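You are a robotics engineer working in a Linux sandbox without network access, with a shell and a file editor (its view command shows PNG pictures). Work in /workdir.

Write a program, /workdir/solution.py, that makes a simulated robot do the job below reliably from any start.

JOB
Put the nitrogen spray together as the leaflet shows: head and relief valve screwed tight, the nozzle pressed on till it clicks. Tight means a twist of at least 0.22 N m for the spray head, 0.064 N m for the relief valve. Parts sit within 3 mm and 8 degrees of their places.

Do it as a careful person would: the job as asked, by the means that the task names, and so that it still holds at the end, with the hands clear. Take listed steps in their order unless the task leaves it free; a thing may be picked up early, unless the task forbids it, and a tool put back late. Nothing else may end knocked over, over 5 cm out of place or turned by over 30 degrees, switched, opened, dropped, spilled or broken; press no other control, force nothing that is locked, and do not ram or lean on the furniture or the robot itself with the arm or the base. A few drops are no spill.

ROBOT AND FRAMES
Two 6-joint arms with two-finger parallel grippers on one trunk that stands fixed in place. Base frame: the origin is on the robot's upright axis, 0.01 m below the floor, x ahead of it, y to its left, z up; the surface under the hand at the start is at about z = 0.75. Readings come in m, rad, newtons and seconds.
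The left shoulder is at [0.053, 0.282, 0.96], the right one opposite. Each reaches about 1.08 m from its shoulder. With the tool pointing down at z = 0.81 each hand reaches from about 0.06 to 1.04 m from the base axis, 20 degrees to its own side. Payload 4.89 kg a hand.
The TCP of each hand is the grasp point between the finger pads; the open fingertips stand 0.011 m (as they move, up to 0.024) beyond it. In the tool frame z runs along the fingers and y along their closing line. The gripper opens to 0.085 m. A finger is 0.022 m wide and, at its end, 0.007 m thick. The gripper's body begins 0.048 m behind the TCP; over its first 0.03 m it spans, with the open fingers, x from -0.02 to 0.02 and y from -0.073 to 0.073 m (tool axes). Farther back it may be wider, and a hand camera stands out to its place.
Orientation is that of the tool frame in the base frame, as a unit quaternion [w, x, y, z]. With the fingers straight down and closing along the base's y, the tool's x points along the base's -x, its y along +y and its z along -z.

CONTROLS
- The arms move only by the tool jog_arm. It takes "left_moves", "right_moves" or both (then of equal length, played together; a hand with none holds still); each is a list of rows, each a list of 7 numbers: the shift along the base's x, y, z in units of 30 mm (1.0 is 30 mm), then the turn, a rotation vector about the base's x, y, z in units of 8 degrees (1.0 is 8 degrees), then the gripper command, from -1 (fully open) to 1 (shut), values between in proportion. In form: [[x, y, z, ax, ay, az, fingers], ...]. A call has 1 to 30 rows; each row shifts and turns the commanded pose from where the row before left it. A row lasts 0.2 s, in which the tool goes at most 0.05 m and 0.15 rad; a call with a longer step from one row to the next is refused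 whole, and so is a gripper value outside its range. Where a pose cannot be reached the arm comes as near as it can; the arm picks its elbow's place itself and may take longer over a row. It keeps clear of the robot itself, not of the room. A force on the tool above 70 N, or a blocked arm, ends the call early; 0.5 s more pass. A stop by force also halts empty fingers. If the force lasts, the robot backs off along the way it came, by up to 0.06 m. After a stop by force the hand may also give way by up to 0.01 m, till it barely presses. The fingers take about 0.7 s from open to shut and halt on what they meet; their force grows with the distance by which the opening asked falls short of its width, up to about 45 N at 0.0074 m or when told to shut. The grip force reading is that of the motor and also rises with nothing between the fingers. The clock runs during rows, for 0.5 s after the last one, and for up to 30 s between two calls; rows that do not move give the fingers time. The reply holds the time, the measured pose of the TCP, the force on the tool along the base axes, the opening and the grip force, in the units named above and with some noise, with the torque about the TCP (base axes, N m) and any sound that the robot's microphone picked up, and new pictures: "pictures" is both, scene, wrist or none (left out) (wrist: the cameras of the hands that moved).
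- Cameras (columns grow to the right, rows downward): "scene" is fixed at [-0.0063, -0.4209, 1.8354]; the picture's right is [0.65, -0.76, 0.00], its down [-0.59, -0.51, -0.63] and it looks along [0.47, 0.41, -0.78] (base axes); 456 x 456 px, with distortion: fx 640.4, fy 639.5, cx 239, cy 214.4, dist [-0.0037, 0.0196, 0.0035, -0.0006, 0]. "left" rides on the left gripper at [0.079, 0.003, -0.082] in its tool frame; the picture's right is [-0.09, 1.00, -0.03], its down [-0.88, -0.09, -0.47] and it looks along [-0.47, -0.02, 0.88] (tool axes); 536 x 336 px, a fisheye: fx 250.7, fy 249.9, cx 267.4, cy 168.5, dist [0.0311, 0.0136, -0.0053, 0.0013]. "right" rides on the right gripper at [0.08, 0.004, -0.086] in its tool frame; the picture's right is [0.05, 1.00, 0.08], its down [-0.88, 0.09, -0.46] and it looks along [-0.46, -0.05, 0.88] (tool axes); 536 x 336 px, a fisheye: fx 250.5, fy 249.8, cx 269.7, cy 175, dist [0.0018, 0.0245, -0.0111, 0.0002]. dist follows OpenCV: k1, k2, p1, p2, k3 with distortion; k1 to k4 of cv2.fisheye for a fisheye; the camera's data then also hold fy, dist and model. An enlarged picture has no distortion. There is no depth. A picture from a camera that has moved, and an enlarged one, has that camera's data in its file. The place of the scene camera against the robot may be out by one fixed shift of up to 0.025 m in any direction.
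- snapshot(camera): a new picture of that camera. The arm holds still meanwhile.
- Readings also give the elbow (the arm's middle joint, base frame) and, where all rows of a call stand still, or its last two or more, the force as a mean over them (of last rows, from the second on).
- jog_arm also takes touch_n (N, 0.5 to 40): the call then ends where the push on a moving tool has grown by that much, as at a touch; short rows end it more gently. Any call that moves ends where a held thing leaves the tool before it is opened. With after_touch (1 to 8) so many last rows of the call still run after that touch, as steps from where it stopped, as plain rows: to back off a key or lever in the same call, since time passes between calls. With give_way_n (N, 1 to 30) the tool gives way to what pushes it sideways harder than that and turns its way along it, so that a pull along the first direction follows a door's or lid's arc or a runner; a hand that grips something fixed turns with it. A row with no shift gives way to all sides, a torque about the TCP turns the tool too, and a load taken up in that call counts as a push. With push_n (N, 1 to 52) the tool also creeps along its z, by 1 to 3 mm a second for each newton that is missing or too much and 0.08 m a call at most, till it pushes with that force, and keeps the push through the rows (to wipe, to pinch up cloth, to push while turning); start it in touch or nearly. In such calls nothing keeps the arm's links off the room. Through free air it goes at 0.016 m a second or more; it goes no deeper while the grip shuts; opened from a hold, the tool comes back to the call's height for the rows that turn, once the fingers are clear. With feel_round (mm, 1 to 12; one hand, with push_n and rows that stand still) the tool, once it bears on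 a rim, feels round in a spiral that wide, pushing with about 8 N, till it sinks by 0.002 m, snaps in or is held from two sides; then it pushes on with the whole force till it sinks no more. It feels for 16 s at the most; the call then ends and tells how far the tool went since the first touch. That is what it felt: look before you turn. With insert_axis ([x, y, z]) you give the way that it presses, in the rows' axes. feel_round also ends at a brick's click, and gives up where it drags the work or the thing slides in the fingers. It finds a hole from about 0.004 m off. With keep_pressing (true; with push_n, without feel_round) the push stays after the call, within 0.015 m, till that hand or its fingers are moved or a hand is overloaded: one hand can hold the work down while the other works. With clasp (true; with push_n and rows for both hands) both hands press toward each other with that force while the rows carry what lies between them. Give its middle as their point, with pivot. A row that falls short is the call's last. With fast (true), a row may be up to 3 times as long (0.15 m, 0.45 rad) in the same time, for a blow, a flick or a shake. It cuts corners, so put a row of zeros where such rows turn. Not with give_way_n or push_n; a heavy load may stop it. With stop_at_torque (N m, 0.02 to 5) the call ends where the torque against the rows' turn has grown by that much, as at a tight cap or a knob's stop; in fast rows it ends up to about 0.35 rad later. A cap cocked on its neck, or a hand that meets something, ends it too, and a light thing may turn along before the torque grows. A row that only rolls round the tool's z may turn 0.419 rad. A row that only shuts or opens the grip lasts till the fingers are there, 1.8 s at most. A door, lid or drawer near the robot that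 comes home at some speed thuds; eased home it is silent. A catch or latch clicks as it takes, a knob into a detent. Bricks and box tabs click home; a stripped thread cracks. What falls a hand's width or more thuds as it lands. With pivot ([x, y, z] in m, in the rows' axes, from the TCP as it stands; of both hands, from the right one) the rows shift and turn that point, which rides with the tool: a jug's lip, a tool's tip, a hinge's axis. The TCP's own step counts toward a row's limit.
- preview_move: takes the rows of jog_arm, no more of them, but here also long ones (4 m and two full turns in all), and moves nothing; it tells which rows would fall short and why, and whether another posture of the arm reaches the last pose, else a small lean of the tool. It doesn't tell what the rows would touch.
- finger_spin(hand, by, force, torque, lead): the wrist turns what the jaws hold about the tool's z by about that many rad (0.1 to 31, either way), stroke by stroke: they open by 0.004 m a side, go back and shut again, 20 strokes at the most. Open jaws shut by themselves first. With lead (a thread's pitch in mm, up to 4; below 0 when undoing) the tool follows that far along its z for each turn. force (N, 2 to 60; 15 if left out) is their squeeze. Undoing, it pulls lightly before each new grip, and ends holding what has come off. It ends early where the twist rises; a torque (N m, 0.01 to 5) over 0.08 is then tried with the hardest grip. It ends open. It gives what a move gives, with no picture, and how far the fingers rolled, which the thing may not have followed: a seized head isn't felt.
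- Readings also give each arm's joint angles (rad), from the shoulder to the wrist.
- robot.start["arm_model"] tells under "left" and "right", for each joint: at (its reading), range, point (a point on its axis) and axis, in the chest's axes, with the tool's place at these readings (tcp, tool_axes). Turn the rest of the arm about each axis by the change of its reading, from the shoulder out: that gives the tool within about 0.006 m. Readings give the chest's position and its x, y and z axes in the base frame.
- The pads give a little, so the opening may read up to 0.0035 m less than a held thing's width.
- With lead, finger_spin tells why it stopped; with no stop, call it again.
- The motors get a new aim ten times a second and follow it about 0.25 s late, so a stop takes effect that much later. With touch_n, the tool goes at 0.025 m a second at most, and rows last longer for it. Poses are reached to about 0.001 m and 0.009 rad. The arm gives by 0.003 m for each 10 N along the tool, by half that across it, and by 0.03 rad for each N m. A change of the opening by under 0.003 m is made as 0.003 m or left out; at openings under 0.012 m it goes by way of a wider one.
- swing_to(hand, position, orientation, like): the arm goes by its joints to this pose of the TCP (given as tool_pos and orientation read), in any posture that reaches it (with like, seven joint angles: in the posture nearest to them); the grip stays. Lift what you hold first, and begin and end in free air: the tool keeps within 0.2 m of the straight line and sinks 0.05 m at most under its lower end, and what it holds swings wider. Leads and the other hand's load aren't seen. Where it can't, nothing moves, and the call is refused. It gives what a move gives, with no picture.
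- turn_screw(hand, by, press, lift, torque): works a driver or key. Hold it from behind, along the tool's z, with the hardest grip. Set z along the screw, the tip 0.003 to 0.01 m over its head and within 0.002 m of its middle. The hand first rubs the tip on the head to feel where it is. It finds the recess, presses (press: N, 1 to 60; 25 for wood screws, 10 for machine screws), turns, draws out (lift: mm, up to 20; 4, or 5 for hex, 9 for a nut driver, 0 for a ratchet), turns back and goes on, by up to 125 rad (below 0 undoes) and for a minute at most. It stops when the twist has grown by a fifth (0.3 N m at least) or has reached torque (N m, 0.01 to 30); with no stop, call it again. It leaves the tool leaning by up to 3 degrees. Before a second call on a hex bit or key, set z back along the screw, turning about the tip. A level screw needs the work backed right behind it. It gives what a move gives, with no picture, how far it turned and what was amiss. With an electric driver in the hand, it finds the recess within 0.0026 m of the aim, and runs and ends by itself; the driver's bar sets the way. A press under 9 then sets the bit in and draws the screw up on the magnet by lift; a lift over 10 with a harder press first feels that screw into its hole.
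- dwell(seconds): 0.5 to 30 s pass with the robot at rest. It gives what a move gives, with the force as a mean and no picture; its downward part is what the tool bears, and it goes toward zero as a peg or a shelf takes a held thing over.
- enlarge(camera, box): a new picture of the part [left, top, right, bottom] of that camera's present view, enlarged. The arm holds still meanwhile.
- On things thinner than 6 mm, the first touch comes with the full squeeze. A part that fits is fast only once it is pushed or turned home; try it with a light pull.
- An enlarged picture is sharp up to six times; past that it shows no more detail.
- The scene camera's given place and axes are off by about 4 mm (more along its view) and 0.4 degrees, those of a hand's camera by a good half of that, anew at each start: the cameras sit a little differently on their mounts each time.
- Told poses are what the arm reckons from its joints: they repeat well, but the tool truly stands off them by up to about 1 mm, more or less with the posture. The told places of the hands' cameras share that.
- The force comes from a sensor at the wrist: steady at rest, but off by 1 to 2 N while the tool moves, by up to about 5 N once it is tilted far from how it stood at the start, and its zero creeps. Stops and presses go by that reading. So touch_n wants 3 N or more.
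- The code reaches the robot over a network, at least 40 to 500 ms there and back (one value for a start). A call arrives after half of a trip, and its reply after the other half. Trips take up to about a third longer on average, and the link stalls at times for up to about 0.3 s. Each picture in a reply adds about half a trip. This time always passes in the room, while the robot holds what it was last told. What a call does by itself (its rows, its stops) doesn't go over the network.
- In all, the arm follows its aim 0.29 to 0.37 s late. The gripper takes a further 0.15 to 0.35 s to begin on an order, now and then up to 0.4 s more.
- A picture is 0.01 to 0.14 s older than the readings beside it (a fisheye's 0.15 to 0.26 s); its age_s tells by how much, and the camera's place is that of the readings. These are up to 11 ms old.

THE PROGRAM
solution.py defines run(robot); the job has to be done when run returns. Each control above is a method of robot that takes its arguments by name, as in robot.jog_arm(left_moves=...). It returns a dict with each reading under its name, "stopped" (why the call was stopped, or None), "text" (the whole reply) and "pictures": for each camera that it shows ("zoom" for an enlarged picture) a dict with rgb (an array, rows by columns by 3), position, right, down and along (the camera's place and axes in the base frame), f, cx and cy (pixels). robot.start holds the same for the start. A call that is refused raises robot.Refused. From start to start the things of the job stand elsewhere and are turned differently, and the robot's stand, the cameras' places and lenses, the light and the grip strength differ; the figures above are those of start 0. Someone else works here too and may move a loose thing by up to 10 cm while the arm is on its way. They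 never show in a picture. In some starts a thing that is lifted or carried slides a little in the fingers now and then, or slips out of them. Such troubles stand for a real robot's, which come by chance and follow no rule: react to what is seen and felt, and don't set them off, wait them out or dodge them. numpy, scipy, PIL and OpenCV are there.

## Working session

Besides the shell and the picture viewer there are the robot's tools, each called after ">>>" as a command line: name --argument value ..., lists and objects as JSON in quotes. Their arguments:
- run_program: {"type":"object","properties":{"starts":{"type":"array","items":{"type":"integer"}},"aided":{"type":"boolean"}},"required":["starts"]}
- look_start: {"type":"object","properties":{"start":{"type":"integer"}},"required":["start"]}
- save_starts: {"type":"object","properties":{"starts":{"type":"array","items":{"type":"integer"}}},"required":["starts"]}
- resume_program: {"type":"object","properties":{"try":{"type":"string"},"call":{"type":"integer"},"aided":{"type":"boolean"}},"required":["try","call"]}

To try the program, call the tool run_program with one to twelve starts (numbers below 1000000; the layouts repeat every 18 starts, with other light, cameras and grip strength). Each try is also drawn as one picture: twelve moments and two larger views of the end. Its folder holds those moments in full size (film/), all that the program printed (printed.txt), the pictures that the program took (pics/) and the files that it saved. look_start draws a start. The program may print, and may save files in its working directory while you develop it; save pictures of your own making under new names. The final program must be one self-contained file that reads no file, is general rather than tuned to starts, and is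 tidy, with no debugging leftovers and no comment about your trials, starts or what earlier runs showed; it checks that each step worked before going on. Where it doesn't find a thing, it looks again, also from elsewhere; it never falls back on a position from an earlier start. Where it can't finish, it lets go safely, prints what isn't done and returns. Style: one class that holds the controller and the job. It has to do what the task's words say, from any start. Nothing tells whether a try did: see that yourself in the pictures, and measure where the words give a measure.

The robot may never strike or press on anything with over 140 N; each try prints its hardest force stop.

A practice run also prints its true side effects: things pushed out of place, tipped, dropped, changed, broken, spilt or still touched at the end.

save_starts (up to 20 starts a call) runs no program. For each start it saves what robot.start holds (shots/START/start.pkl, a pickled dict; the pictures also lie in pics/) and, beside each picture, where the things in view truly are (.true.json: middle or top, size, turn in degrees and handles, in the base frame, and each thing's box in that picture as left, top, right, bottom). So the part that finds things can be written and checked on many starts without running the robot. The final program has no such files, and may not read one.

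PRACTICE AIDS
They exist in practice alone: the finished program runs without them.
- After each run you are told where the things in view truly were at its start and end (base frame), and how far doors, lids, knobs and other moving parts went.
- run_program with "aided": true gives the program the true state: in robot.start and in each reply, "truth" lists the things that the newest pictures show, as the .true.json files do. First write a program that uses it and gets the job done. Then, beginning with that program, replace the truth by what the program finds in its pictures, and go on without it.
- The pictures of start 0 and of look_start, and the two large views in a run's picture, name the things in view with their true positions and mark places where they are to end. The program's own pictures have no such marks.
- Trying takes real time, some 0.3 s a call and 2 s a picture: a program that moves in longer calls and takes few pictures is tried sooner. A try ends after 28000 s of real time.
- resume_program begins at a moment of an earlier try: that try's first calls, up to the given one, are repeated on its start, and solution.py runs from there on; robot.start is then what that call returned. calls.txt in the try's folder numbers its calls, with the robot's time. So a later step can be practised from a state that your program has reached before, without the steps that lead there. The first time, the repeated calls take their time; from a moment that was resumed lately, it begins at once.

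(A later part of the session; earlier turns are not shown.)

```bash
cd /workdir/dev && cat off.py tile.py; ls ../runs | tail -30; cat ../runs/026_start0/log.txt | cut -c1-220
```

```text
import glob,sys
def load(pat):
    f=glob.glob('/workdir/runs/'+pat+'*.pkl')[0][14:]; st=int(f.split('start')[1].split('/')[0])
    s=Debug(Record(start=pickle.load(open('/workdir/shots/%d/start.pkl'%(st%18),'rb')))); d=s.restore(f); S=d.get('st',d); s.reading.update(S['reading']); s.T=S['T']
    V=[Record(**{**v,'rgb':np.float32(cv2.imdecode(v['rgb'],1))}) for v in d.get('views',[])]
    return s,V,d
def tile(ims,n,f='a'):
    ims=list(ims)
    while len(ims)%n: ims.append(ims[0]*0)
    cv2.imwrite(f'/workdir/view/{f}.png',np.vstack([np.hstack(ims[i:i+n]) for i in range(0,len(ims),n)])[...,::-1])
import sys
from PIL import Image, ImageDraw
import os
out=sys.argv[1]; n=int(sys.argv[2]); fs=sys.argv[3:]
ims=[Image.open(f).convert('RGB') for f in fs]
sc=float(os.environ.get('SC',1))
ims=[i.resize((int(i.width*sc),int(i.height*sc)),Image.LANCZOS) for i in ims]
w=max(i.width for i in ims);h=max(i.height for i in ims)
M=Image.new('RGB',(w*n,h*((len(ims)+n-1)//n)))
for k,i in enumerate(ims):
    M.paste(i,(k%n*w,k//n*h)); ImageDraw.Draw(M).text((k%n*w+3,k//n*h+2),fs[k].replace('runs/','').replace('pics/','').replace('.png',''),fill=(255,255,0))
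M.save(out)
007_start2
007_start3
007_start6
007_start8
007_start9
008_start1
009_start1
010_start1
011_start1
012_start1
013_start1
014_start1
015_start1
016_start1
017_start1
018_start1
019_start1
020_start1
021_start1
022_start0
022_start2
023_start0
024_start0
024_start2
025_start0
026_start0
026_start3
026_start4
027_start0
028_start0
  18   32s overview 6 01_overview
  30   64s cal right [0.6104 0.0278 0.8786 0.9885] [0.4 -0.2 1.6] [-2.0 1.3 -3.7]
  42  105s cal left [0.6099 0.0282 0.8776 0.9887] [-0.1 0.2 0.6] [-0.7 -1.7 -0.5]
  49  124s 02_inspect_head True m 0.82 alt 0.66 at [ 0.716 -0.145  0.759] ax [-0.  0.  1.] err [0.4 -0.2 1.9] tilt 0
  55  136s 03_inspect_nozzle True m 0.81 alt 0.00 at [ 0.529 -0.15   0.764] ax [-0.19 -0.98 -0.01] err [-0.0 0.7 -0.8] tilt 90
  61  148s 04_inspect_valve True m 0.84 alt 0.59 at [ 0.569 -0.076  0.768] ax [-0.61 -0.79 -0.04] err [0.1 -0.2 1.3] tilt 92
  68  168s 05_inspect_tube True m 0.96 alt 0.60 at [0.787 0.047 0.755] ax [-0.89 -0.41  0.18] err [0.1 -0.2 0.5] tilt 80
  74  181s 06_inspect_ring True m 0.95 alt 0.00 at [0.614 0.172 0.765] ax [-0.  0.  1.] err [0.6 0.3 -0.1] tilt 0
  81  194s 07_pick_ring True left tilt 90 cam -0.0 open 28 m 0.92 moved [-0.0 0.1 0.0] w 0.0105 44.7
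  86  204s 08_aim_ring None can [0.36, 0.59, 0.36] [0.0 -0.4] part [0.96] [0.0 0.0 -0.3] 1.2deg
  90  210s   touch ring [-0.3 -0.3 14.9]
  99  227s 09_inspect_ring True m 0.85 alt 0.00 at [0.609 0.028 0.862] ax [-0.01  0.    1.  ] err [0.0 -0.1 0.3] tilt 0
  99  227s MOUNTED ring [-1.1 0.2 -0.5] cpu 11
 106  240s 10_pick_tube True left tilt -0 cam -1.0 open 30 m 0.98 moved [0.2 0.1 0.0] w 0.0125 44.6
 109  253s   touch tube [40.5 -79.2 -19.7]
 111  256s put down tube [ 0.6507 -0.0516  0.7615]
 118  277s 11_inspect_tube True m 0.95 alt 0.00 at [ 0.652 -0.052  0.762] ax [0.86 0.5  0.12] err [1.0 -0.1 1.6] tilt 83
 129  302s 12_pick_tube True left tilt 35 cam -0.8 open 30 m 0.96 moved [-0.7 0.3 0.0] w 0.0129 44.9
 134  314s 13_aim_tube None can [0.85, 0.89, 0.88] [-0.3 0.2] part [0.9] [-1.3 0.6 1.7] 0.7deg
 138  325s   touch tube [-0.2 -0.1 0.1]
 147  343s 14_inspect_tube True m 0.85 alt 0.00 at [0.61  0.027 0.781] ax [-0.    0.01  1.  ] err [0.1 0.3 0.6] tilt 0
 147  343s MOUNTED tube [0.3 -0.8 0.1] cpu 13
 154  357s 15_pick_head True left tilt 90 cam -0.0 open 72 m 0.75 moved [-0.3 0.2 0.0] w 0.0558 44.4
 159  367s 16_aim_head None can [0.7, 0.75, 0.87] [0.8 0.1] part [0.65] [0.0 -0.3 0.3] 0.4deg
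 163  375s   touch head [-0.0 -0.1 -0.1]
 172  391s 17_inspect_head True m 0.75 alt 0.00 at [0.612 0.027 0.874] ax [-0.01  0.    1.  ] err [0.2 -0.1 3.3] tilt 0
 172  391s MOUNTED head [-1.3 0.0 1.1] cpu 14
 175  399s    18_track [0.55, 0.72] [-1.9 0.2] 0.4deg (-95.0, 0)
 180  416s   twist False 175 of 175 z 170.4 [0.6 -0.5 -1.2] F [0.5, -0.8, 15.7] T [0.51, 0.06, 0.01] w 0.0534
 184  426s    19_track [0.57, 0.6] [-0.4 -0.8] 0.4deg (-96.0, 0)
 191  449s   twist False 180 of 180 z 169.3 [2.0 -0.9 -1.4] F [0.7, -0.4, 15.0] T [0.31, -0.04, -0.04] w 0.0534
 195  459s    20_track [0.45, 0.58] [-0.5 -1.2] -0.8deg (-99.0, 0)
 205  483s   twist False 185 of 185 z 168.3 [1.9 -1.1 -1.0] F [4.5, -2.3, 14.9] T [-0.43, -0.1, 0.03] w 0.0534
 209  493s    21_track [0.54, 0.58] [-0.5 -0.4] 0.6deg (-99.0, 0)
 215  504s STOP stopped in row 17 (left hand): the torque grew by the amount asked; the commanded pose is now the measured one
 215  504s   twist True 57 of 175 z 167.4 [1.1 -0.3 -0.3] F [1.2, 0.5, -0.4] T [-0.14, 0.11, -0.03] w 0.0534
 219  514s    22_track [0.44, 0.51] [2.3 -2.4] -0.7deg (-98.0, 0)
 223  521s STOP stopped in row 7 (left hand): the torque grew by the amount asked; the commanded pose is now the measured one
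 223  521s   twist True 1 of 12 z 166.6 [0.7 0.1 -1.5] F [-1.3, -0.3, 2.2] T [-0.08, -0.03, -0.03] w 0.0534
 227  526s SCREWED True
 233  536s 23_inspect_head True m 0.73 alt 0.00 at [0.609 0.024 0.868] ax [-0. -0.  1.] err [-0.9 -0.2 2.0] tilt 0
 233  536s home? [-1.2 0.2 1.1]
 233  536s   TRUE canister [0.61, 0.023, 0.818] yaw -98.0 tilt 0 [0.758, 0.877]| head [0.612, 0.019, 0.894] yaw -158.0 tilt 0 [0.867, 0.922]| head [0.612, 0.019, 0.894] yaw -158.0 tilt 0 [0.867, 0.922]|
 241  555s 24_pick_valve True left tilt 35 cam -0.8 open 36 m 0.72 moved [-2.0 0.9 0.0] w 0.0175 45.3
 246  568s 25_aim_valve None can [0.46, 0.65, 0.72] [1.6 -0.2] part [0.79] [-0.9 0.7 1.3] 2.8deg
 251  576s   no touch valve [0.2 0.4 -3.7]
 260  594s 26_inspect_valve True m 0.76 alt 0.00 at [0.627 0.031 0.916] ax [ 0.01 -0.    1.  ] err [0.4 0.1 1.2] tilt 0
 260  594s MOUNTED valve [-0.3 0.3 -3.3] cpu 16
 264  607s    27_track [0.7, 0.76] [0.3 -0.3] 0.3deg (-98.0, 0)
 270  632s   twist False 330 of 330 z 190.7 [0.2 -0.2 -1.0] F [-2.1, 0.6, 9.3] T [0.05, 0.05, -0.01] w 0.0175
 275  646s    28_track [0.75, 0.78] [0.4 0.1] -0.8deg (-99.0, 0)
 281  670s   twist False 330 of 330 z 189.7 [0.3 0.2 -1.0] F [3.0, -0.3, 7.4] T [-0.07, -0.01, 0.02] w 0.0175
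 286  684s    29_track [0.73, 0.77] [0.6 -0.0] -2.1deg (-101.0, 0)
 292  716s   twist False 325 of 325 z 188.3 [0.7 0.1 -1.3] F [-0.6, -1.4, 7.6] T [-0.06, -0.09, 0.0] w 0.0175
 297  730s    30_track [0.75, 0.79] [0.7 0.1] -1.2deg (-102.0, 0)
 301  739s STOP stopped in row 19 (left hand): the torque grew by the amount asked; the commanded pose is now the measured one
 301  739s   twist True 73 of 325 z 186.3 [-0.1 -0.2 -0.2] F [-0.5, -1.2, -0.2] T [0.06, -0.06, -0.05] w 0.0175
 305  745s    31_track [0.73, 0.77] [0.2 -0.5] 1.2deg (-101.0, 0)
 312  765s   twist False 12 of 12 z 187.7 [0.9 -0.7 -1.0] F [-0.9, -0.7, 14.9] T [0.0, 0.07, 0.05] w 0.0175
 316  770s    32_track [0.75, 0.79] [0.8 0.1] -2.5deg (-102.0, 0)
 320  776s STOP stopped in row 5 (left hand): the torque grew by the amount asked; the commanded pose is now the measured one
 320  776s   twist True 1 of 325 z 186.2 [0.2 -0.6 -0.3] F [-0.6, -1.3, 0.6] T [0.04, -0.04, -0.03] w 0.0175
 324  780s    33_track [0.73, 0.77] [0.2 -1.2] 2.9deg (-100.0, 0)
 333  799s STOP stopped in row 16 (left hand): the torque grew by the amount asked; the commanded pose is now the measured one
 333  799s   twist True 12 of 12 z 187.1 [0.5 -0.4 -1.5] F [-2.1, 1.1, 0.5] T [-0.18, -0.17, 0.02] w 0.0175
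 337  805s SCREWED True
 343  814s 34_inspect_valve True m 0.78 alt 0.00 at [0.631 0.029 0.914] ax [0.01 0.   1.  ] err [-0.2 0.4 1.7] tilt 0
 343  814s home? [-0.2 0.2 0.4]
 343  814s   TRUE canister [0.614, 0.023, 0.818] yaw -100.0 tilt 0 [0.758, 0.877]| head [0.616, 0.019, 0.894] yaw -161.0 tilt 0 [0.867, 0.922]| valve [0.631, 0.029, 0.923] yaw 156.0 tilt 0 [0.912, 0.934]|
 353  837s 35_pick_nozzle True left tilt 35 cam -0.8 open 30 m 0.76 moved [-0.0 -0.5 0.0] w 0.0129 44.8
 359  854s 36_aim_nozzle None can [0.57, 0.72, 0.81] [0.1 0.3] part [0.69] [-2.1 -0.0 1.7] 6.7deg
 368  867s   touch nozzle [-0.9 -0.2 5.2]
 373  872s 37_aim_nozzle None can [0.53, 0.76, 0.82] [-0.2 -0.4] part [0.7] [0.9 0.4 -0.9] 0.8deg
 382  884s   touch nozzle [-0.7 0.1 3.5]
 390  894s   touch nozzle [-0.2 0.5 3.8]
 398  904s   touch nozzle [-0.4 1.2 3.1]
 406  914s   touch nozzle [-0.1 -1.5 5.3]
 409  918s   touch nozzle [0.3 -0.8 5.1]
 414  923s 38_aim_nozzle None can [0.57, 0.76, 0.83] [0.3 0.1] part [0.73] [0.6 -0.4 -0.8] 1.1deg
 423  935s   touch nozzle [-0.2 -0.2 3.5]
 431  945s   touch nozzle [0.1 0.5 3.6]
 438  954s   touch nozzle [-0.4 -0.0 3.5]
 441  958s   touch nozzle [-0.3 -0.1 3.4]
 444  962s   touch nozzle [0.2 0.5 3.8]
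 449  967s 39_aim_nozzle None can [0.56, 0.77, 0.82] [0.2 0.5] part [0.69] [0.3 0.2 0.3] 3.0deg
 458  979s   touch nozzle [-0.3 0.0 3.4]
 466  989s   touch nozzle [-0.3 -0.3 2.7]
 474 1000s   touch nozzle [-0.2 -1.2 2.7]
 481 1008s   touch nozzle [1.0 0.1 4.6]
 484 1012s   touch nozzle [0.5 0.6 4.7]
 489 1017s 40_aim_nozzle None can [0.56, 0.71, 0.82] [-0.2 -0.3] part [0.71] [-0.8 0.6 -0.0] 3.5deg
 492 1023s   touch nozzle [-0.5 -0.1 3.3]
 500 1033s   touch nozzle [-0.5 -0.2 3.5]
 504 1038s   touch nozzle [-0.1 -0.3 4.5]
 512 1048s   touch nozzle [1.0 0.6 5.1]
 520 1058s   touch nozzle [-0.8 -0.2 4.2]
 525 1063s 41_aim_nozzle None can [0.57, 0.76, 0.82] [0.2 -0.0] part [0.69] [0.8 -0.7 -0.2] 2.9deg
 530 1070s   touch nozzle [0.1 -0.7 2.7]
 537 1079s   touch nozzle [0.1 -0.3 2.8]
 540 1083s   touch nozzle [0.5 -0.1 3.6]
 544 1089s   touch nozzle [-0.1 0.8 3.7]
 552 1099s   touch nozzle [-0.3 -0.6 2.9]
 559 1124s   touch nozzle [49.5 -84.6 -153.0]
 561 1127s put down nozzle [ 0.6469 -0.0665  0.7647]
 569 1148s 42_inspect_nozzle True m 0.65 alt 0.00 at [ 0.648 -0.067  0.765] ax [-0.51 -0.86 -0.  ] err [0.5 -0.4 0.2] tilt 90
 576 1162s 43_pick_nozzle True right tilt 48 cam -0.7 open 30 m 0.64 moved [0.7 0.2 0.0] w 0.0129 44.7
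 582 1179s 44_aim_nozzle None can [0.53, 0.65, 0.78] [-0.5 0.5] part [0.75] [-0.4 0.5 -0.3] 0.0deg
 591 1192s   touch nozzle [-0.1 0.2 3.4]
 596 1197s 45_aim_nozzle None can [0.48, 0.67, 0.76] [-0.1 -0.1] part [0.77] [0.1 -0.1 -0.3] 0.5deg
 600 1203s   touch nozzle [-0.0 0.3 3.9]
 602 1206s   touch nozzle [0.2 0.1 3.5]
 606 1211s   touch nozzle [-0.6 0.7 3.2]
 609 1216s   touch nozzle [-0.0 -0.2 3.5]
 613 1221s   touch nozzle [0.1 -0.5 3.6]
 618 1226s 46_aim_nozzle None can [0.51, 0.7, 0.75] [-0.2 0.2] part [0.75] [-0.6 0.1 0.7] 2.4deg
 622 1233s   touch nozzle [-0.2 -0.0 2.7]
 626 1238s   touch nozzle [-0.4 0.5 3.6]
 634 1248s   touch nozzle [-0.2 -0.0 3.2]
 642 1258s   touch nozzle [0.1 -0.5 3.7]
 645 1262s   touch nozzle [1.0 0.0 4.7]
 650 1267s 47_aim_nozzle None can [0.49, 0.65, 0.75] [0.3 -0.2] part [0.78] [-0.2 0.1 0.6] 1.6deg
 656 1275s   touch nozzle [-0.4 0.2 3.1]
 664 1286s   touch nozzle [-1.1 -0.2 3.1]
 668 1291s   touch nozzle [-0.0 -1.3 3.1]
 676 1301s   touch nozzle [1.6 -0.2 4.7]
 684 1311s   touch nozzle [0.0 0.7 4.8]
 689 1316s 48_aim_nozzle None can [0.46, 0.62, 0.74] [-0.5 -0.5] part [0.76] [-0.9 -0.3 0.5] 5.0deg
 698 1329s   touch nozzle [0.1 -0.0 3.2]
 701 1333s   touch nozzle [-0.6 -0.4 4.4]
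 704 1337s   touch nozzle [0.4 -0.8 3.3]
 712 1347s   touch nozzle [0.9 1.2 4.8]
 720 1357s   touch nozzle [-0.3 -0.5 4.4]
 725 1361s 49_aim_nozzle None can [0.56, 0.67, 0.76] [-0.3 -0.2] part [0.8] [-0.6 -0.1 0.2] 1.7deg
 728 1367s   touch nozzle [-0.2 0.3 3.5]
 736 1377s   touch nozzle [0.5 -0.8 3.5]
 741 1384s   touch nozzle [0.9 -0.1 3.4]
 749 1394s   touch nozzle [0.5 0.8 3.5]
 752 1398s   touch nozzle [-0.9 -0.6 5.3]
 757 1417s   touch nozzle [39.8 -82.8 -153.5]
 759 1421s put down nozzle [ 0.6361 -0.0655  0.7642]
 765 1431s 50_inspect_nozzle True m 0.70 alt 0.00 at [ 0.636 -0.065  0.765] ax [ 0.48 -0.88  0.01] err [0.6 0.1 0.5] tilt 90
 772 1444s 51_pick_nozzle True right tilt 48 cam -0.7 open 30 m 0.67 moved [-0.0 -0.2 0.0] w 0.0129 44.7
 778 1459s 52_aim_nozzle None can [0.6, 0.61, 0.78] [1.1 0.6] part [0.61] [-1.2 0.3 1.5] 2.2deg
 782 1465s   touch nozzle [-0.4 -0.0 3.6]
 787 1470s 53_aim_nozzle None can [0.61, 0.67, 0.79] [-0.1 -0.5] part [0.6, 0.63] [0.0 0.4 -0.2] 0.3deg
 796 1483s   touch nozzle [-0.6 0.2 3.6]
 799 1487s   touch nozzle [-0.1 0.2 3.9]
 807 1497s   touch nozzle [-0.6 0.2 3.7]
 810 1501s   touch nozzle [0.0 -1.0 3.5]
 813 1505s   touch nozzle [0.2 -0.9 3.5]
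 818 1510s 54_aim_nozzle None can [0.63, 0.63, 0.78] [0.4 -0.0] part [0.65] [-0.7 -0.6 0.2] 2.1deg
 827 1523s   touch nozzle [0.2 -0.0 3.8]
 832 1529s   touch nozzle [-0.1 0.3 3.7]
 836 1534s   touch nozzle [-0.7 -0.2 5.1]
 844 1544s   touch nozzle [0.3 -1.0 4.1]
 851 1553s   touch nozzle [0.7 -0.2 4.0]
 856 1558s 55_aim_nozzle None can [0.62, 0.63, 0.76] [0.3 -0.1] part [0.6] [-0.4 0.2 0.3] 1.3deg
 859 1563s   touch nozzle [0.1 0.1 4.5]
 867 1573s   touch nozzle [-0.4 0.3 3.8]
 870 1577s   touch nozzle [-0.0 -1.3 4.0]
 876 1585s   touch nozzle [0.6 -0.9 4.5]
 882 1592s   touch nozzle [0.1 1.3 5.6]
 887 1597s 56_aim_nozzle None can [0.66, 0.64, 0.77] [0.3 -0.0] part [0.69] [-0.5 -0.3 0.7] 1.7deg
 894 1607s   touch nozzle [-0.4 0.6 3.2]
 897 1612s   touch nozzle [-0.4 -0.7 3.9]
 901 1617s   touch nozzle [0.6 -1.6 3.6]
 909 1627s   touch nozzle [0.3 0.7 5.6]
 913 1632s   touch nozzle [-0.8 0.4 5.6]
 918 1638s 57_aim_nozzle None can [0.66, 0.68, 0.75] [-0.5 0.3] part [0.79] [-1.8 0.1 1.6] 6.7deg
 924 1647s   touch nozzle [0.1 0.1 3.3]
 932 1657s   touch nozzle [0.6 -0.4 3.3]
 937 1664s   touch nozzle [0.5 -0.5 3.1]
 941 1669s   touch nozzle [-1.0 0.6 4.5]
 948 1678s   touch nozzle [-0.4 -0.5 3.4]
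 954 1698s   touch nozzle [114.8 32.9 -153.6]
 956 1702s put down nozzle [0.7126 0.0507 0.7641]
 963 1721s 58_inspect_nozzle True m 0.75 alt 0.00 at [0.712 0.051 0.765] ax [ 0.01 -1.   -0.02] err [-0.2 0.5 -0.4] tilt 90
 971 1742s 59_pick_nozzle True right tilt 35 cam -0.8 open 30 m 0.67 moved [0.6 0.0 0.0] w 0.0129 44.6
 977 1758s 60_aim_nozzle None can [0.55, 0.73, 0.77] [-0.3 -0.9] part [0.74] [-0.3 0.4 -0.1] 1.4deg
 986 1770s   touch nozzle [0.3 0.0 3.4]
 991 1775s 61_aim_nozzle None can [0.48, 0.73, 0.77] [-0.0 0.0] part [0.74] [0.1 -0.1 -0.3] 0.7deg
1000 1787s   touch nozzle [0.4 -0.5 4.0]
1008 1797s   touch nozzle [0.2 0.6 3.8]
1011 1801s   touch nozzle [-0.9 0.8 3.4]
1018 1810s   touch nozzle [-0.7 -0.6 4.7]
1021 1814s   touch nozzle [0.1 -1.2 3.5]
1026 1818s 62_aim_nozzle None can [0.55, 0.72, 0.76] [-0.6 -0.3] part [0.78] [-0.7 0.3 1.5] 3.4deg
1029 1824s   touch nozzle [-0.1 -0.0 3.3]
1037 1834s   touch nozzle [0.2 0.9 3.8]
1044 1842s   touch nozzle [-1.0 0.0 5.0]
1047 1846s   touch nozzle [0.6 -1.3 5.3]
1055 1856s   touch nozzle [1.7 0.2 5.3]
1060 1861s 63_aim_nozzle None can [0.53, 0.7, 0.76] [-0.6 -0.1] part [0.77] [0.3 0.0 -0.3] 2.5deg
1069 1874s   touch nozzle [-0.4 -0.0 3.2]
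1077 1884s   touch nozzle [-0.4 0.1 3.8]
1082 1890s   touch nozzle [0.3 -1.0 3.4]
1090 1900s   touch nozzle [1.4 0.1 5.4]
1098 1910s   touch nozzle [0.4 1.3 5.5]
1103 1915s 64_aim_nozzle None can [0.47, 0.72, 0.76] [-0.1 -0.1] part [0.76] [0.0 -0.4 0.9] 3.6deg
1112 1928s   touch nozzle [0.4 -0.3 3.0]
1117 1934s   touch nozzle [-0.1 -0.8 3.8]
1125 1944s   touch nozzle [0.7 -0.7 4.3]
1133 1954s   touch nozzle [0.5 0.1 3.5]
1141 1964s   touch nozzle [-0.9 0.4 2.8]
1146 1969s 65_aim_nozzle None can [0.49, 0.73, 0.76] [-0.7 -0.2] part [0.75] [-0.0 -0.0 -0.9] 3.3deg
1155 1981s   touch nozzle [0.3 -0.4 3.4]
1163 1991s   touch nozzle [0.5 -0.4 3.6]
1167 1996s   touch nozzle [1.4 0.4 3.6]
1175 2006s   touch nozzle [0.5 0.4 3.7]
1182 2015s   touch nozzle [-0.7 -0.1 3.6]
1188 2037s   touch nozzle [115.8 -27.9 -153.4]
1190 2040s put down nozzle [ 0.7112 -0.0115  0.7642]
1196 2049s 66_inspect_nozzle True m 0.70 alt 0.00 at [ 0.711 -0.011  0.765] ax [-0.5  -0.86 -0.02] err [1.1 -0.1 0.3] tilt 90
1204 2064s 67_pick_nozzle True right tilt 48 cam -0.7 open 30 m 0.68 moved [0.3 -0.1 0.0] w 0.0129 45.2
1210 2080s 68_aim_nozzle None can [0.62, 0.55, 0.79] [-0.2 0.4] part [0.81] [-0.3 -0.4 0.7] 1.9deg
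1213 2085s   touch nozzle [0.1 -0.3 3.2]
1218 2090s 69_aim_nozzle None can [0.66, 0.62, 0.78] [0.0 -0.1] part [0.8] [-0.4 0.2 -0.1] 0.3deg
1222 2096s   touch nozzle [-0.2 0.1 3.3]
1225 2100s   touch nozzle [0.8 0.4 4.1]
1228 2104s   touch nozzle [-1.1 0.5 4.8]
1234 2112s   touch nozzle [-0.6 -0.7 3.3]
1240 2120s   touch nozzle [0.4 -0.7 3.4]
1245 2124s 70_aim_nozzle None can [0.65, 0.63, 0.79] [-0.2 0.1] part [0.8] [-0.2 0.1 0.6] 3.4deg
1248 2130s   touch nozzle [0.1 -0.1 2.8]
1256 2140s   touch nozzle [-0.2 0.1 3.4]
1262 2148s   touch nozzle [-0.8 0.0 4.0]
1270 2157s   touch nozzle [0.5 -0.0 4.3]
1278 2167s   touch nozzle [0.3 -0.2 3.7]
1283 2172s 71_aim_nozzle None can [0.64, 0.66, 0.79] [-0.1 0.1] part [0.8] [-0.6 0.1 0.3] 0.9deg
1292 2184s   touch nozzle [-0.1 -0.1 3.2]
1300 2194s   touch nozzle [-0.7 0.4 4.5]
1305 2200s   touch nozzle [0.5 -1.0 3.8]
1312 2209s   touch nozzle [0.7 -0.9 3.8]
1316 2215s   touch nozzle [-0.1 0.7 5.0]
1321 2220s 72_aim_nozzle None can [0.67, 0.66, 0.8] [-0.2 0.4] part [0.77] [-1.6 -0.0 1.1] 5.5deg
1325 2226s   touch nozzle [0.2 -0.5 3.3]
1330 2232s   touch nozzle [-0.3 -0.9 4.8]
1336 2240s   touch nozzle [-0.3 -0.9 3.2]
1340 2245s   touch nozzle [0.5 1.3 5.2]
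1348 2256s   touch nozzle [-0.3 -0.3 3.3]
1353 2260s 73_aim_nozzle None can [0.64, 0.71, 0.8] [-0.3 -0.5] part [0.8] [0.0 0.2 0.3] 1.1deg
1359 2269s   touch nozzle [0.2 -0.3 3.0]
1366 2278s   touch nozzle [0.6 -1.2 2.9]
1374 2288s   touch nozzle [1.5 -0.4 2.9]
1382 2298s   touch nozzle [-0.3 0.5 4.8]
1387 2304s   touch nozzle [-0.8 -0.3 4.9]
1393 2324s   touch nozzle [52.4 -83.0 -153.4]
1395 2328s put down nozzle [ 0.6469 -0.0665  0.7643]
1401 2338s 74_inspect_nozzle True m 0.71 alt 0.00 at [ 0.647 -0.067  0.764] ax [-0.53 -0.85  0.03] err [0.6 0.1 -0.5] tilt 90
1401 2338s Traceback (most recent call last):
  File "solution.py", line 1386, in mount
    super().mount(n); s.p('MOUNTED',n,mm((s.poses[n]-s.seat(n,'loose'))[:3,3]),'cpu %.0f'%time.process_time()); pickle.dump(s.state(),open('state_%d.pkl'%s.n,'wb'))
    ~~~~~~~~~~~~~^^^
  File "solution.py", line 1243, in mount
    raise RuntimeError(f"the {name} could not be set on its seat")
RuntimeError: the nozzle could not be set on its seat
```

View /workdir/start0/pics/000_scene.png

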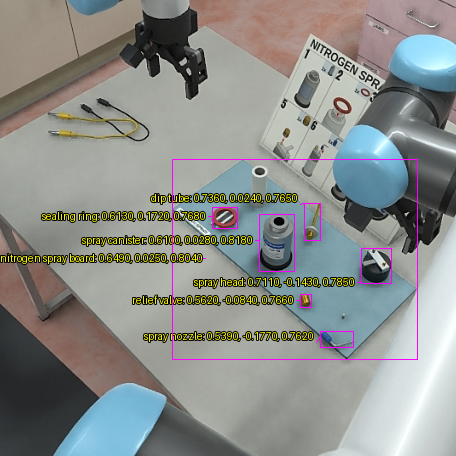

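```bash
cd /workdir && cut -c1-200 runs/028_start0/log.txt | head -60; echo; sed -n '/^def resumed/,$p' solution.py | tail -n +5
```

```text
   0  245s  [ 0.7045 -0.1176  0.8366] yaw 148.5 F [-0.9, -1.3, 9.7] T [0.01, -0.23, 0.18] w 0.0129 44.7
   1  246s  [ 0.7046 -0.1177  0.8367] yaw 148.5 F [-0.7, -2.0, 4.4] T [0.06, -0.24, 0.22] w 0.0129 44.5
   4  250s   TRUE nozzle [0.732, -0.117, 0.834] yaw 51.0 tilt 2 [0.809, 0.858]| head [0.711, -0.143, 0.785] yaw 67.0 tilt 0 [0.758, 0.813]|
  11  266s 01_inspect_nozzle True m 0.87 alt 0.00 at [ 0.723 -0.129  0.811] ax [ 0.04 -0.    1.  ] err [0.9 -0.5 0.2] tilt 2
  12  270s [ -0.245    2.0801 -16.4616]
  14  278s True
  18  283s  [ 0.7224 -0.1295  0.8577] yaw 50.7 F [-1.1, 0.6, 0.0] T [0.02, -0.05, 0.0] w 0.0039 39.9
  19  283s   TRUE nozzle [0.732, -0.117, 0.834] yaw 51.0 tilt 1 [0.809, 0.858]| head [0.711, -0.143, 0.785] yaw 67.0 tilt 0 [0.758, 0.813]|
  20  286s  [ 0.7223 -0.1294  0.8579] yaw 53.7 F [-1.1, 0.1, 0.1] T [0.0, -0.13, -0.01] w 0.0039 40.2
  21  286s   TRUE nozzle [0.732, -0.117, 0.834] yaw 54.0 tilt 1 [0.81, 0.858]| head [0.711, -0.143, 0.785] yaw 67.0 tilt 0 [0.758, 0.813]|
  22  288s  [ 0.7222 -0.1295  0.8579] yaw 56.9 F [-0.6, 0.1, 2.7] T [0.01, -0.05, 0.0] w 0.0039 40.3
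  23  288s   TRUE nozzle [0.731, -0.116, 0.834] yaw 57.0 tilt 1 [0.81, 0.858]| head [0.711, -0.143, 0.785] yaw 67.0 tilt 0 [0.758, 0.813]|
  24  290s  [ 0.7222 -0.1295  0.858 ] yaw 60.0 F [-0.5, 0.1, 2.1] T [0.01, -0.03, -0.01] w 0.0039 40.2
  25  290s   TRUE nozzle [0.73, -0.116, 0.834] yaw 60.0 tilt 1 [0.81, 0.858]| head [0.711, -0.143, 0.785] yaw 67.0 tilt 0 [0.758, 0.813]|
  26  293s 12 [ 0.7224 -0.1297  0.8563] yaw 60.0 F [-2.8, 1.8, 11.7] T [0.0, -0.07, -0.01] w 0.0039 41.0
  27  293s   TRUE nozzle [0.73, -0.116, 0.832] yaw 60.0 tilt 1 [0.808, 0.856]|
  28  295s 20 [ 0.7227 -0.1299  0.855 ] yaw 59.8 F [-3.8, 3.1, 19.3] T [0.02, 0.04, -0.03] w 0.0039 40.6
  29  295s   TRUE nozzle [0.73, -0.116, 0.831] yaw 61.0 tilt 2 [0.807, 0.855]|
  30  297s TEXT ['heard: snap']
  30  297s 28 [ 0.7226 -0.13    0.8504] yaw 60.0 F [-6.4, 4.2, 28.0] T [0.21, 0.1, 0.0] w 0.0039 41.2
  31  297s   TRUE nozzle [0.73, -0.116, 0.827] yaw 61.0 tilt 2 [0.803, 0.851]|
  32  299s 36 [ 0.7231 -0.1299  0.8493] yaw 60.0 F [-8.6, 5.5, 36.4] T [0.25, 0.14, 0.0] w 0.0039 41.0
  33  299s   TRUE nozzle [0.731, -0.116, 0.827] yaw 61.0 tilt 2 [0.803, 0.851]|
  34  301s 44 [ 0.723  -0.1298  0.849 ] yaw 60.0 F [-9.1, 4.9, 44.5] T [0.24, 0.01, 0.02] w 0.0039 40.3
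  35  301s   TRUE nozzle [0.731, -0.116, 0.827] yaw 61.0 tilt 1 [0.803, 0.851]|
  36  304s  [ 0.7232 -0.1298  0.8489] yaw 63.1 F [-3.8, 1.7, 24.0] T [0.23, -0.03, 0.0] w 0.0039 40.5
  37  304s   TRUE nozzle [0.73, -0.116, 0.827] yaw 63.0 tilt 1 [0.803, 0.851]| head [0.712, -0.144, 0.785] yaw 68.0 tilt 0 [0.757, 0.813]|
  38  306s  [ 0.7232 -0.13    0.8489] yaw 65.8 F [-4.0, 2.6, 25.2] T [0.16, -0.04, 0.0] w 0.0039 40.7
  39  306s   TRUE nozzle [0.73, -0.116, 0.827] yaw 65.0 tilt 1 [0.803, 0.851]| head [0.712, -0.144, 0.785] yaw 68.0 tilt 0 [0.757, 0.813]|
  40  308s  [ 0.7232 -0.1302  0.8489] yaw 68.8 F [-3.5, 1.0, 25.5] T [0.23, 0.0, -0.03] w 0.0039 40.8
  41  308s   TRUE nozzle [0.729, -0.116, 0.827] yaw 68.0 tilt 1 [0.803, 0.851]| head [0.712, -0.144, 0.785] yaw 69.0 tilt 0 [0.757, 0.813]|
  42  311s  [ 0.7234 -0.1302  0.8489] yaw 71.6 F [-3.1, 1.7, 25.1] T [0.16, 0.11, -0.03] w 0.0039 40.8
  43  311s   TRUE nozzle [0.729, -0.115, 0.827] yaw 70.0 tilt 1 [0.803, 0.851]| head [0.712, -0.145, 0.785] yaw 69.0 tilt 0 [0.757, 0.813]|
  44  312s  [ 0.7232 -0.1302  0.8489] yaw 72.0 F [-0.9, -0.2, 12.2] T [0.01, 0.01, -0.02] w 0.0039 40.5
  47  316s   TRUE nozzle [0.728, -0.115, 0.827] yaw 71.0 tilt 0 [0.803, 0.851]| head [0.712, -0.145, 0.785] yaw 70.0 tilt 0 [0.758, 0.813]|


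def run(robot):
  s,d=resumed(robot,'027_start0/state_28.pkl')
  try:
    THINGS['canister'].bulk=[]; THINGS['canister'].pieces=[]; n='nozzle'; h='left'; P=s.seat(n,'loose')[:3,3]
    s.st(h); s.ease(h); s.st(h); N=s.held_pose(h); s.arms[h].held=None; s.grip(h,.024); s.move(h,shifted(s.tool(h),-.05*s.tool(h)[:3,2]),step=.01); s.note(n,N)
    s.zoom('right',P,.08); s.tr('nozzle','head'); s.look_again(n); s.park('right'); N=s.poses[n]; s.p(np.degrees(turn_between(s.seat(n,'home'),N)))
    s.grip(h,.02); G=spun(pose_of(N[:3,3]+(.0228+.0238)*Z,axes_of(-Z,N[:3,0])),np.array([0,pi])); g=G[s.posture(h,G).slack.argmax()]
    s.p(s.travel(h,shifted(g,.05*Z))); s.lower_to(h,g); s.zoom(h,P+.02*Z,.08); s.grip(h,0); s.st(h); s.zoom(h,P+.02*Z,.08); s.tr('nozzle','head')
    for k in range(3):
        s.follow(h,spun(s.tool(h),radians([-1,-2,-3])),rest=4); s.st(h); s.zoom(h,P+.02*Z,.08); s.tr('nozzle','head')
    for f in (12,20,28,36,44):
        s.follow(h,[],rest=6,push_n=f); s.st(h,f); s.zoom(h,P+.02*Z,.08); s.tr('nozzle')
    for k in range(4):
        s.follow(h,spun(s.tool(h),radians([-1,-2,-3])),rest=4,push_n=25); s.st(h); s.zoom(h,P+.02*Z,.08); s.tr('nozzle','head')
    s.ease(h); s.st(h); s.let_go(h,.02); s.zoom(h,P,.08); s.tr('nozzle','head')
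  except Exception: s.p(traceback.format_exc(limit=-2))
  print(open('log.txt').read()[-300:])
```

```bash
cd /workdir && grep -v "touch nozzle" runs/026_start4/log.txt | cut -c1-190 | sed -n '1,200p' | grep -E "twist|MOUNTED|SCREWED|home|TRUE|touch" | head -60
```

```text
  91  251s   touch ring [0.3 0.1 13.6]
 100  272s MOUNTED ring [0.0 -0.8 0.1] cpu 10
 120  333s   touch tube [-104.0 -39.5 -19.1]
 145  400s   touch tube [0.1 0.7 0.3]
 173  462s   touch tube [0.6 0.0 -0.2]
 182  482s MOUNTED tube [1.1 -2.2 0.8] cpu 14
 202  538s   touch head [-114.2 95.1 -76.8]
 226  595s   touch head [-0.5 0.1 7.6]
 235  610s   touch head [0.1 -0.7 1.2]
 244  630s MOUNTED head [0.7 -0.4 1.4] cpu 19
 254  674s   twist False 325 of 325 z 173.5 [0.4 -0.3 -2.3] F [1.3, 0.8, 13.7] T [-0.04, 0.19, 0.0] w 0.05
 264  707s   twist False 180 of 180 z 170.9 [-0.1 0.4 -1.3] F [-2.8, -0.9, 14.5] T [-0.26, 0.0, -0.02] w 0.05
 273  736s   twist False 180 of 180 z 170.3 [0.4 0.0 -1.4] F [-2.7, -1.8, 15.6] T [-0.47, -0.16, -0.03] w 0.05
 282  764s   twist True 124 of 180 z 168.3 [0.6 0.2 -0.9] F [-1.1, -0.9, 0.9] T [-0.01, -0.11, -0.05] w 0.05
 290  782s   twist True 1 of 12 z 167.0 [0.4 0.9 -0.3] F [-2.2, -1.5, 3.1] T [-0.01, -0.04, -0.03] w 0.05
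 294  788s SCREWED True
 300  800s home? [0.2 -0.3 1.7]
 300  800s   TRUE canister [0.783, -0.027, 0.801] yaw 98.0 tilt 0 [0.745, 0.857]| head [0.783, -0.032, 0.873] yaw -179.0 tilt 0 [0.847, 0.899]| head [0.783, -0.032, 0.873] yaw -179.0 tilt 0 
 317  840s   no touch valve [-0.3 0.3 -3.4]
 326  859s MOUNTED valve [0.1 0.2 -2.4] cpu 21
 335  896s   twist False 325 of 325 z 193.5 [-0.2 0.4 -1.1] F [0.7, 1.3, 7.7] T [0.02, -0.03, -0.02] w 0.0164
 346  936s   twist False 325 of 325 z 192.2 [0.3 0.8 -1.2] F [0.6, 1.4, 7.1] T [-0.08, -0.05, -0.01] w 0.0168
 358  982s   twist False 330 of 330 z 191.1 [0.2 0.3 -1.2] F [-1.1, -0.2, 7.9] T [0.0, -0.07, -0.01] w 0.0164
 368 1017s   twist True 203 of 325 z 191.2 [0.4 0.5 -1.0] F [-0.8, 0.1, 1.0] T [0.01, -0.02, -0.04] w 0.0164
 378 1048s   twist False 12 of 12 z 189.7 [0.1 -0.3 -0.4] F [-0.6, 0.2, 16.0] T [-0.03, 0.0, 0.02] w 0.0164
 386 1061s   twist True 1 of 325 z 189.2 [0.0 0.1 -0.1] F [-0.1, 0.4, 1.4] T [-0.03, -0.06, -0.09] w 0.0164
 394 1074s   twist True 1 of 12 z 189.9 [0.1 0.0 -0.3] F [-0.8, 0.2, 1.6] T [-0.01, 0.03, -0.05] w 0.0164
 398 1081s SCREWED True
 404 1092s home? [-0.3 0.1 0.4]
 404 1092s   TRUE canister [0.787, -0.023, 0.801] yaw 90.0 tilt 0 [0.745, 0.857]| head [0.786, -0.028, 0.873] yaw 172.0 tilt 0 [0.847, 0.899]| valve [0.803, -0.026, 0.9] yaw 116.0 tilt 0 [0.
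    super().mount(n); s.p('MOUNTED',n,mm((s.poses[n]-s.seat(n,'loose'))[:3,3]),'cpu %.0f'%time.process_time()); pickle.dump(s.state(),open('state_%d.pkl'%s.n,'wb'))
```

```bash
cd /workdir && git init -q dev 2>/dev/null; cd dev && git add -A >/dev/null 2>&1; git -c user.name=a -c user.email=a@b commit -qm base; cd ..; ls runs/026_start0 | grep -v -E "^[0-9]+_" ; ls runs/026_start4 | grep state; tail -c 2500 runs/026_start0/printed.txt; sed -n '295,345p' runs/026_start0/calls.txt | cut -c1-160 | head -20
```

```text
calls.txt
film
film.png
log.txt
pics
printed.txt
solution.py
state_147.pkl
state_172.pkl
state_233.pkl
state_260.pkl
state_343.pkl
state_99.pkl
state_100.pkl
state_182.pkl
state_244.pkl
state_300.pkl
state_326.pkl
state_404.pkl
  File "solution.py", line 1243, in mount
    raise RuntimeError(f"the {name} could not be set on its seat")
RuntimeError: the nozzle could not be set on its seat


295 724.9 s jog_arm
296 730.2 s jog_arm
297 730.3 s enlarge
298 731.6 s jog_arm
299 732.8 s jog_arm
300 734.2 s jog_arm
301 739.3 s jog_arm
302 740.4 s jog_arm
303 741.8 s jog_arm
304 745.4 s jog_arm
305 745.5 s enlarge
306 746.9 s jog_arm
307 748.0 s jog_arm
308 749.2 s jog_arm
309 750.4 s jog_arm
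310 751.9 s jog_arm
311 758.5 s jog_arm
312 764.9 s jog_arm
313 766.1 s jog_arm
314 767.8 s jog_armbash: git: command not found
```

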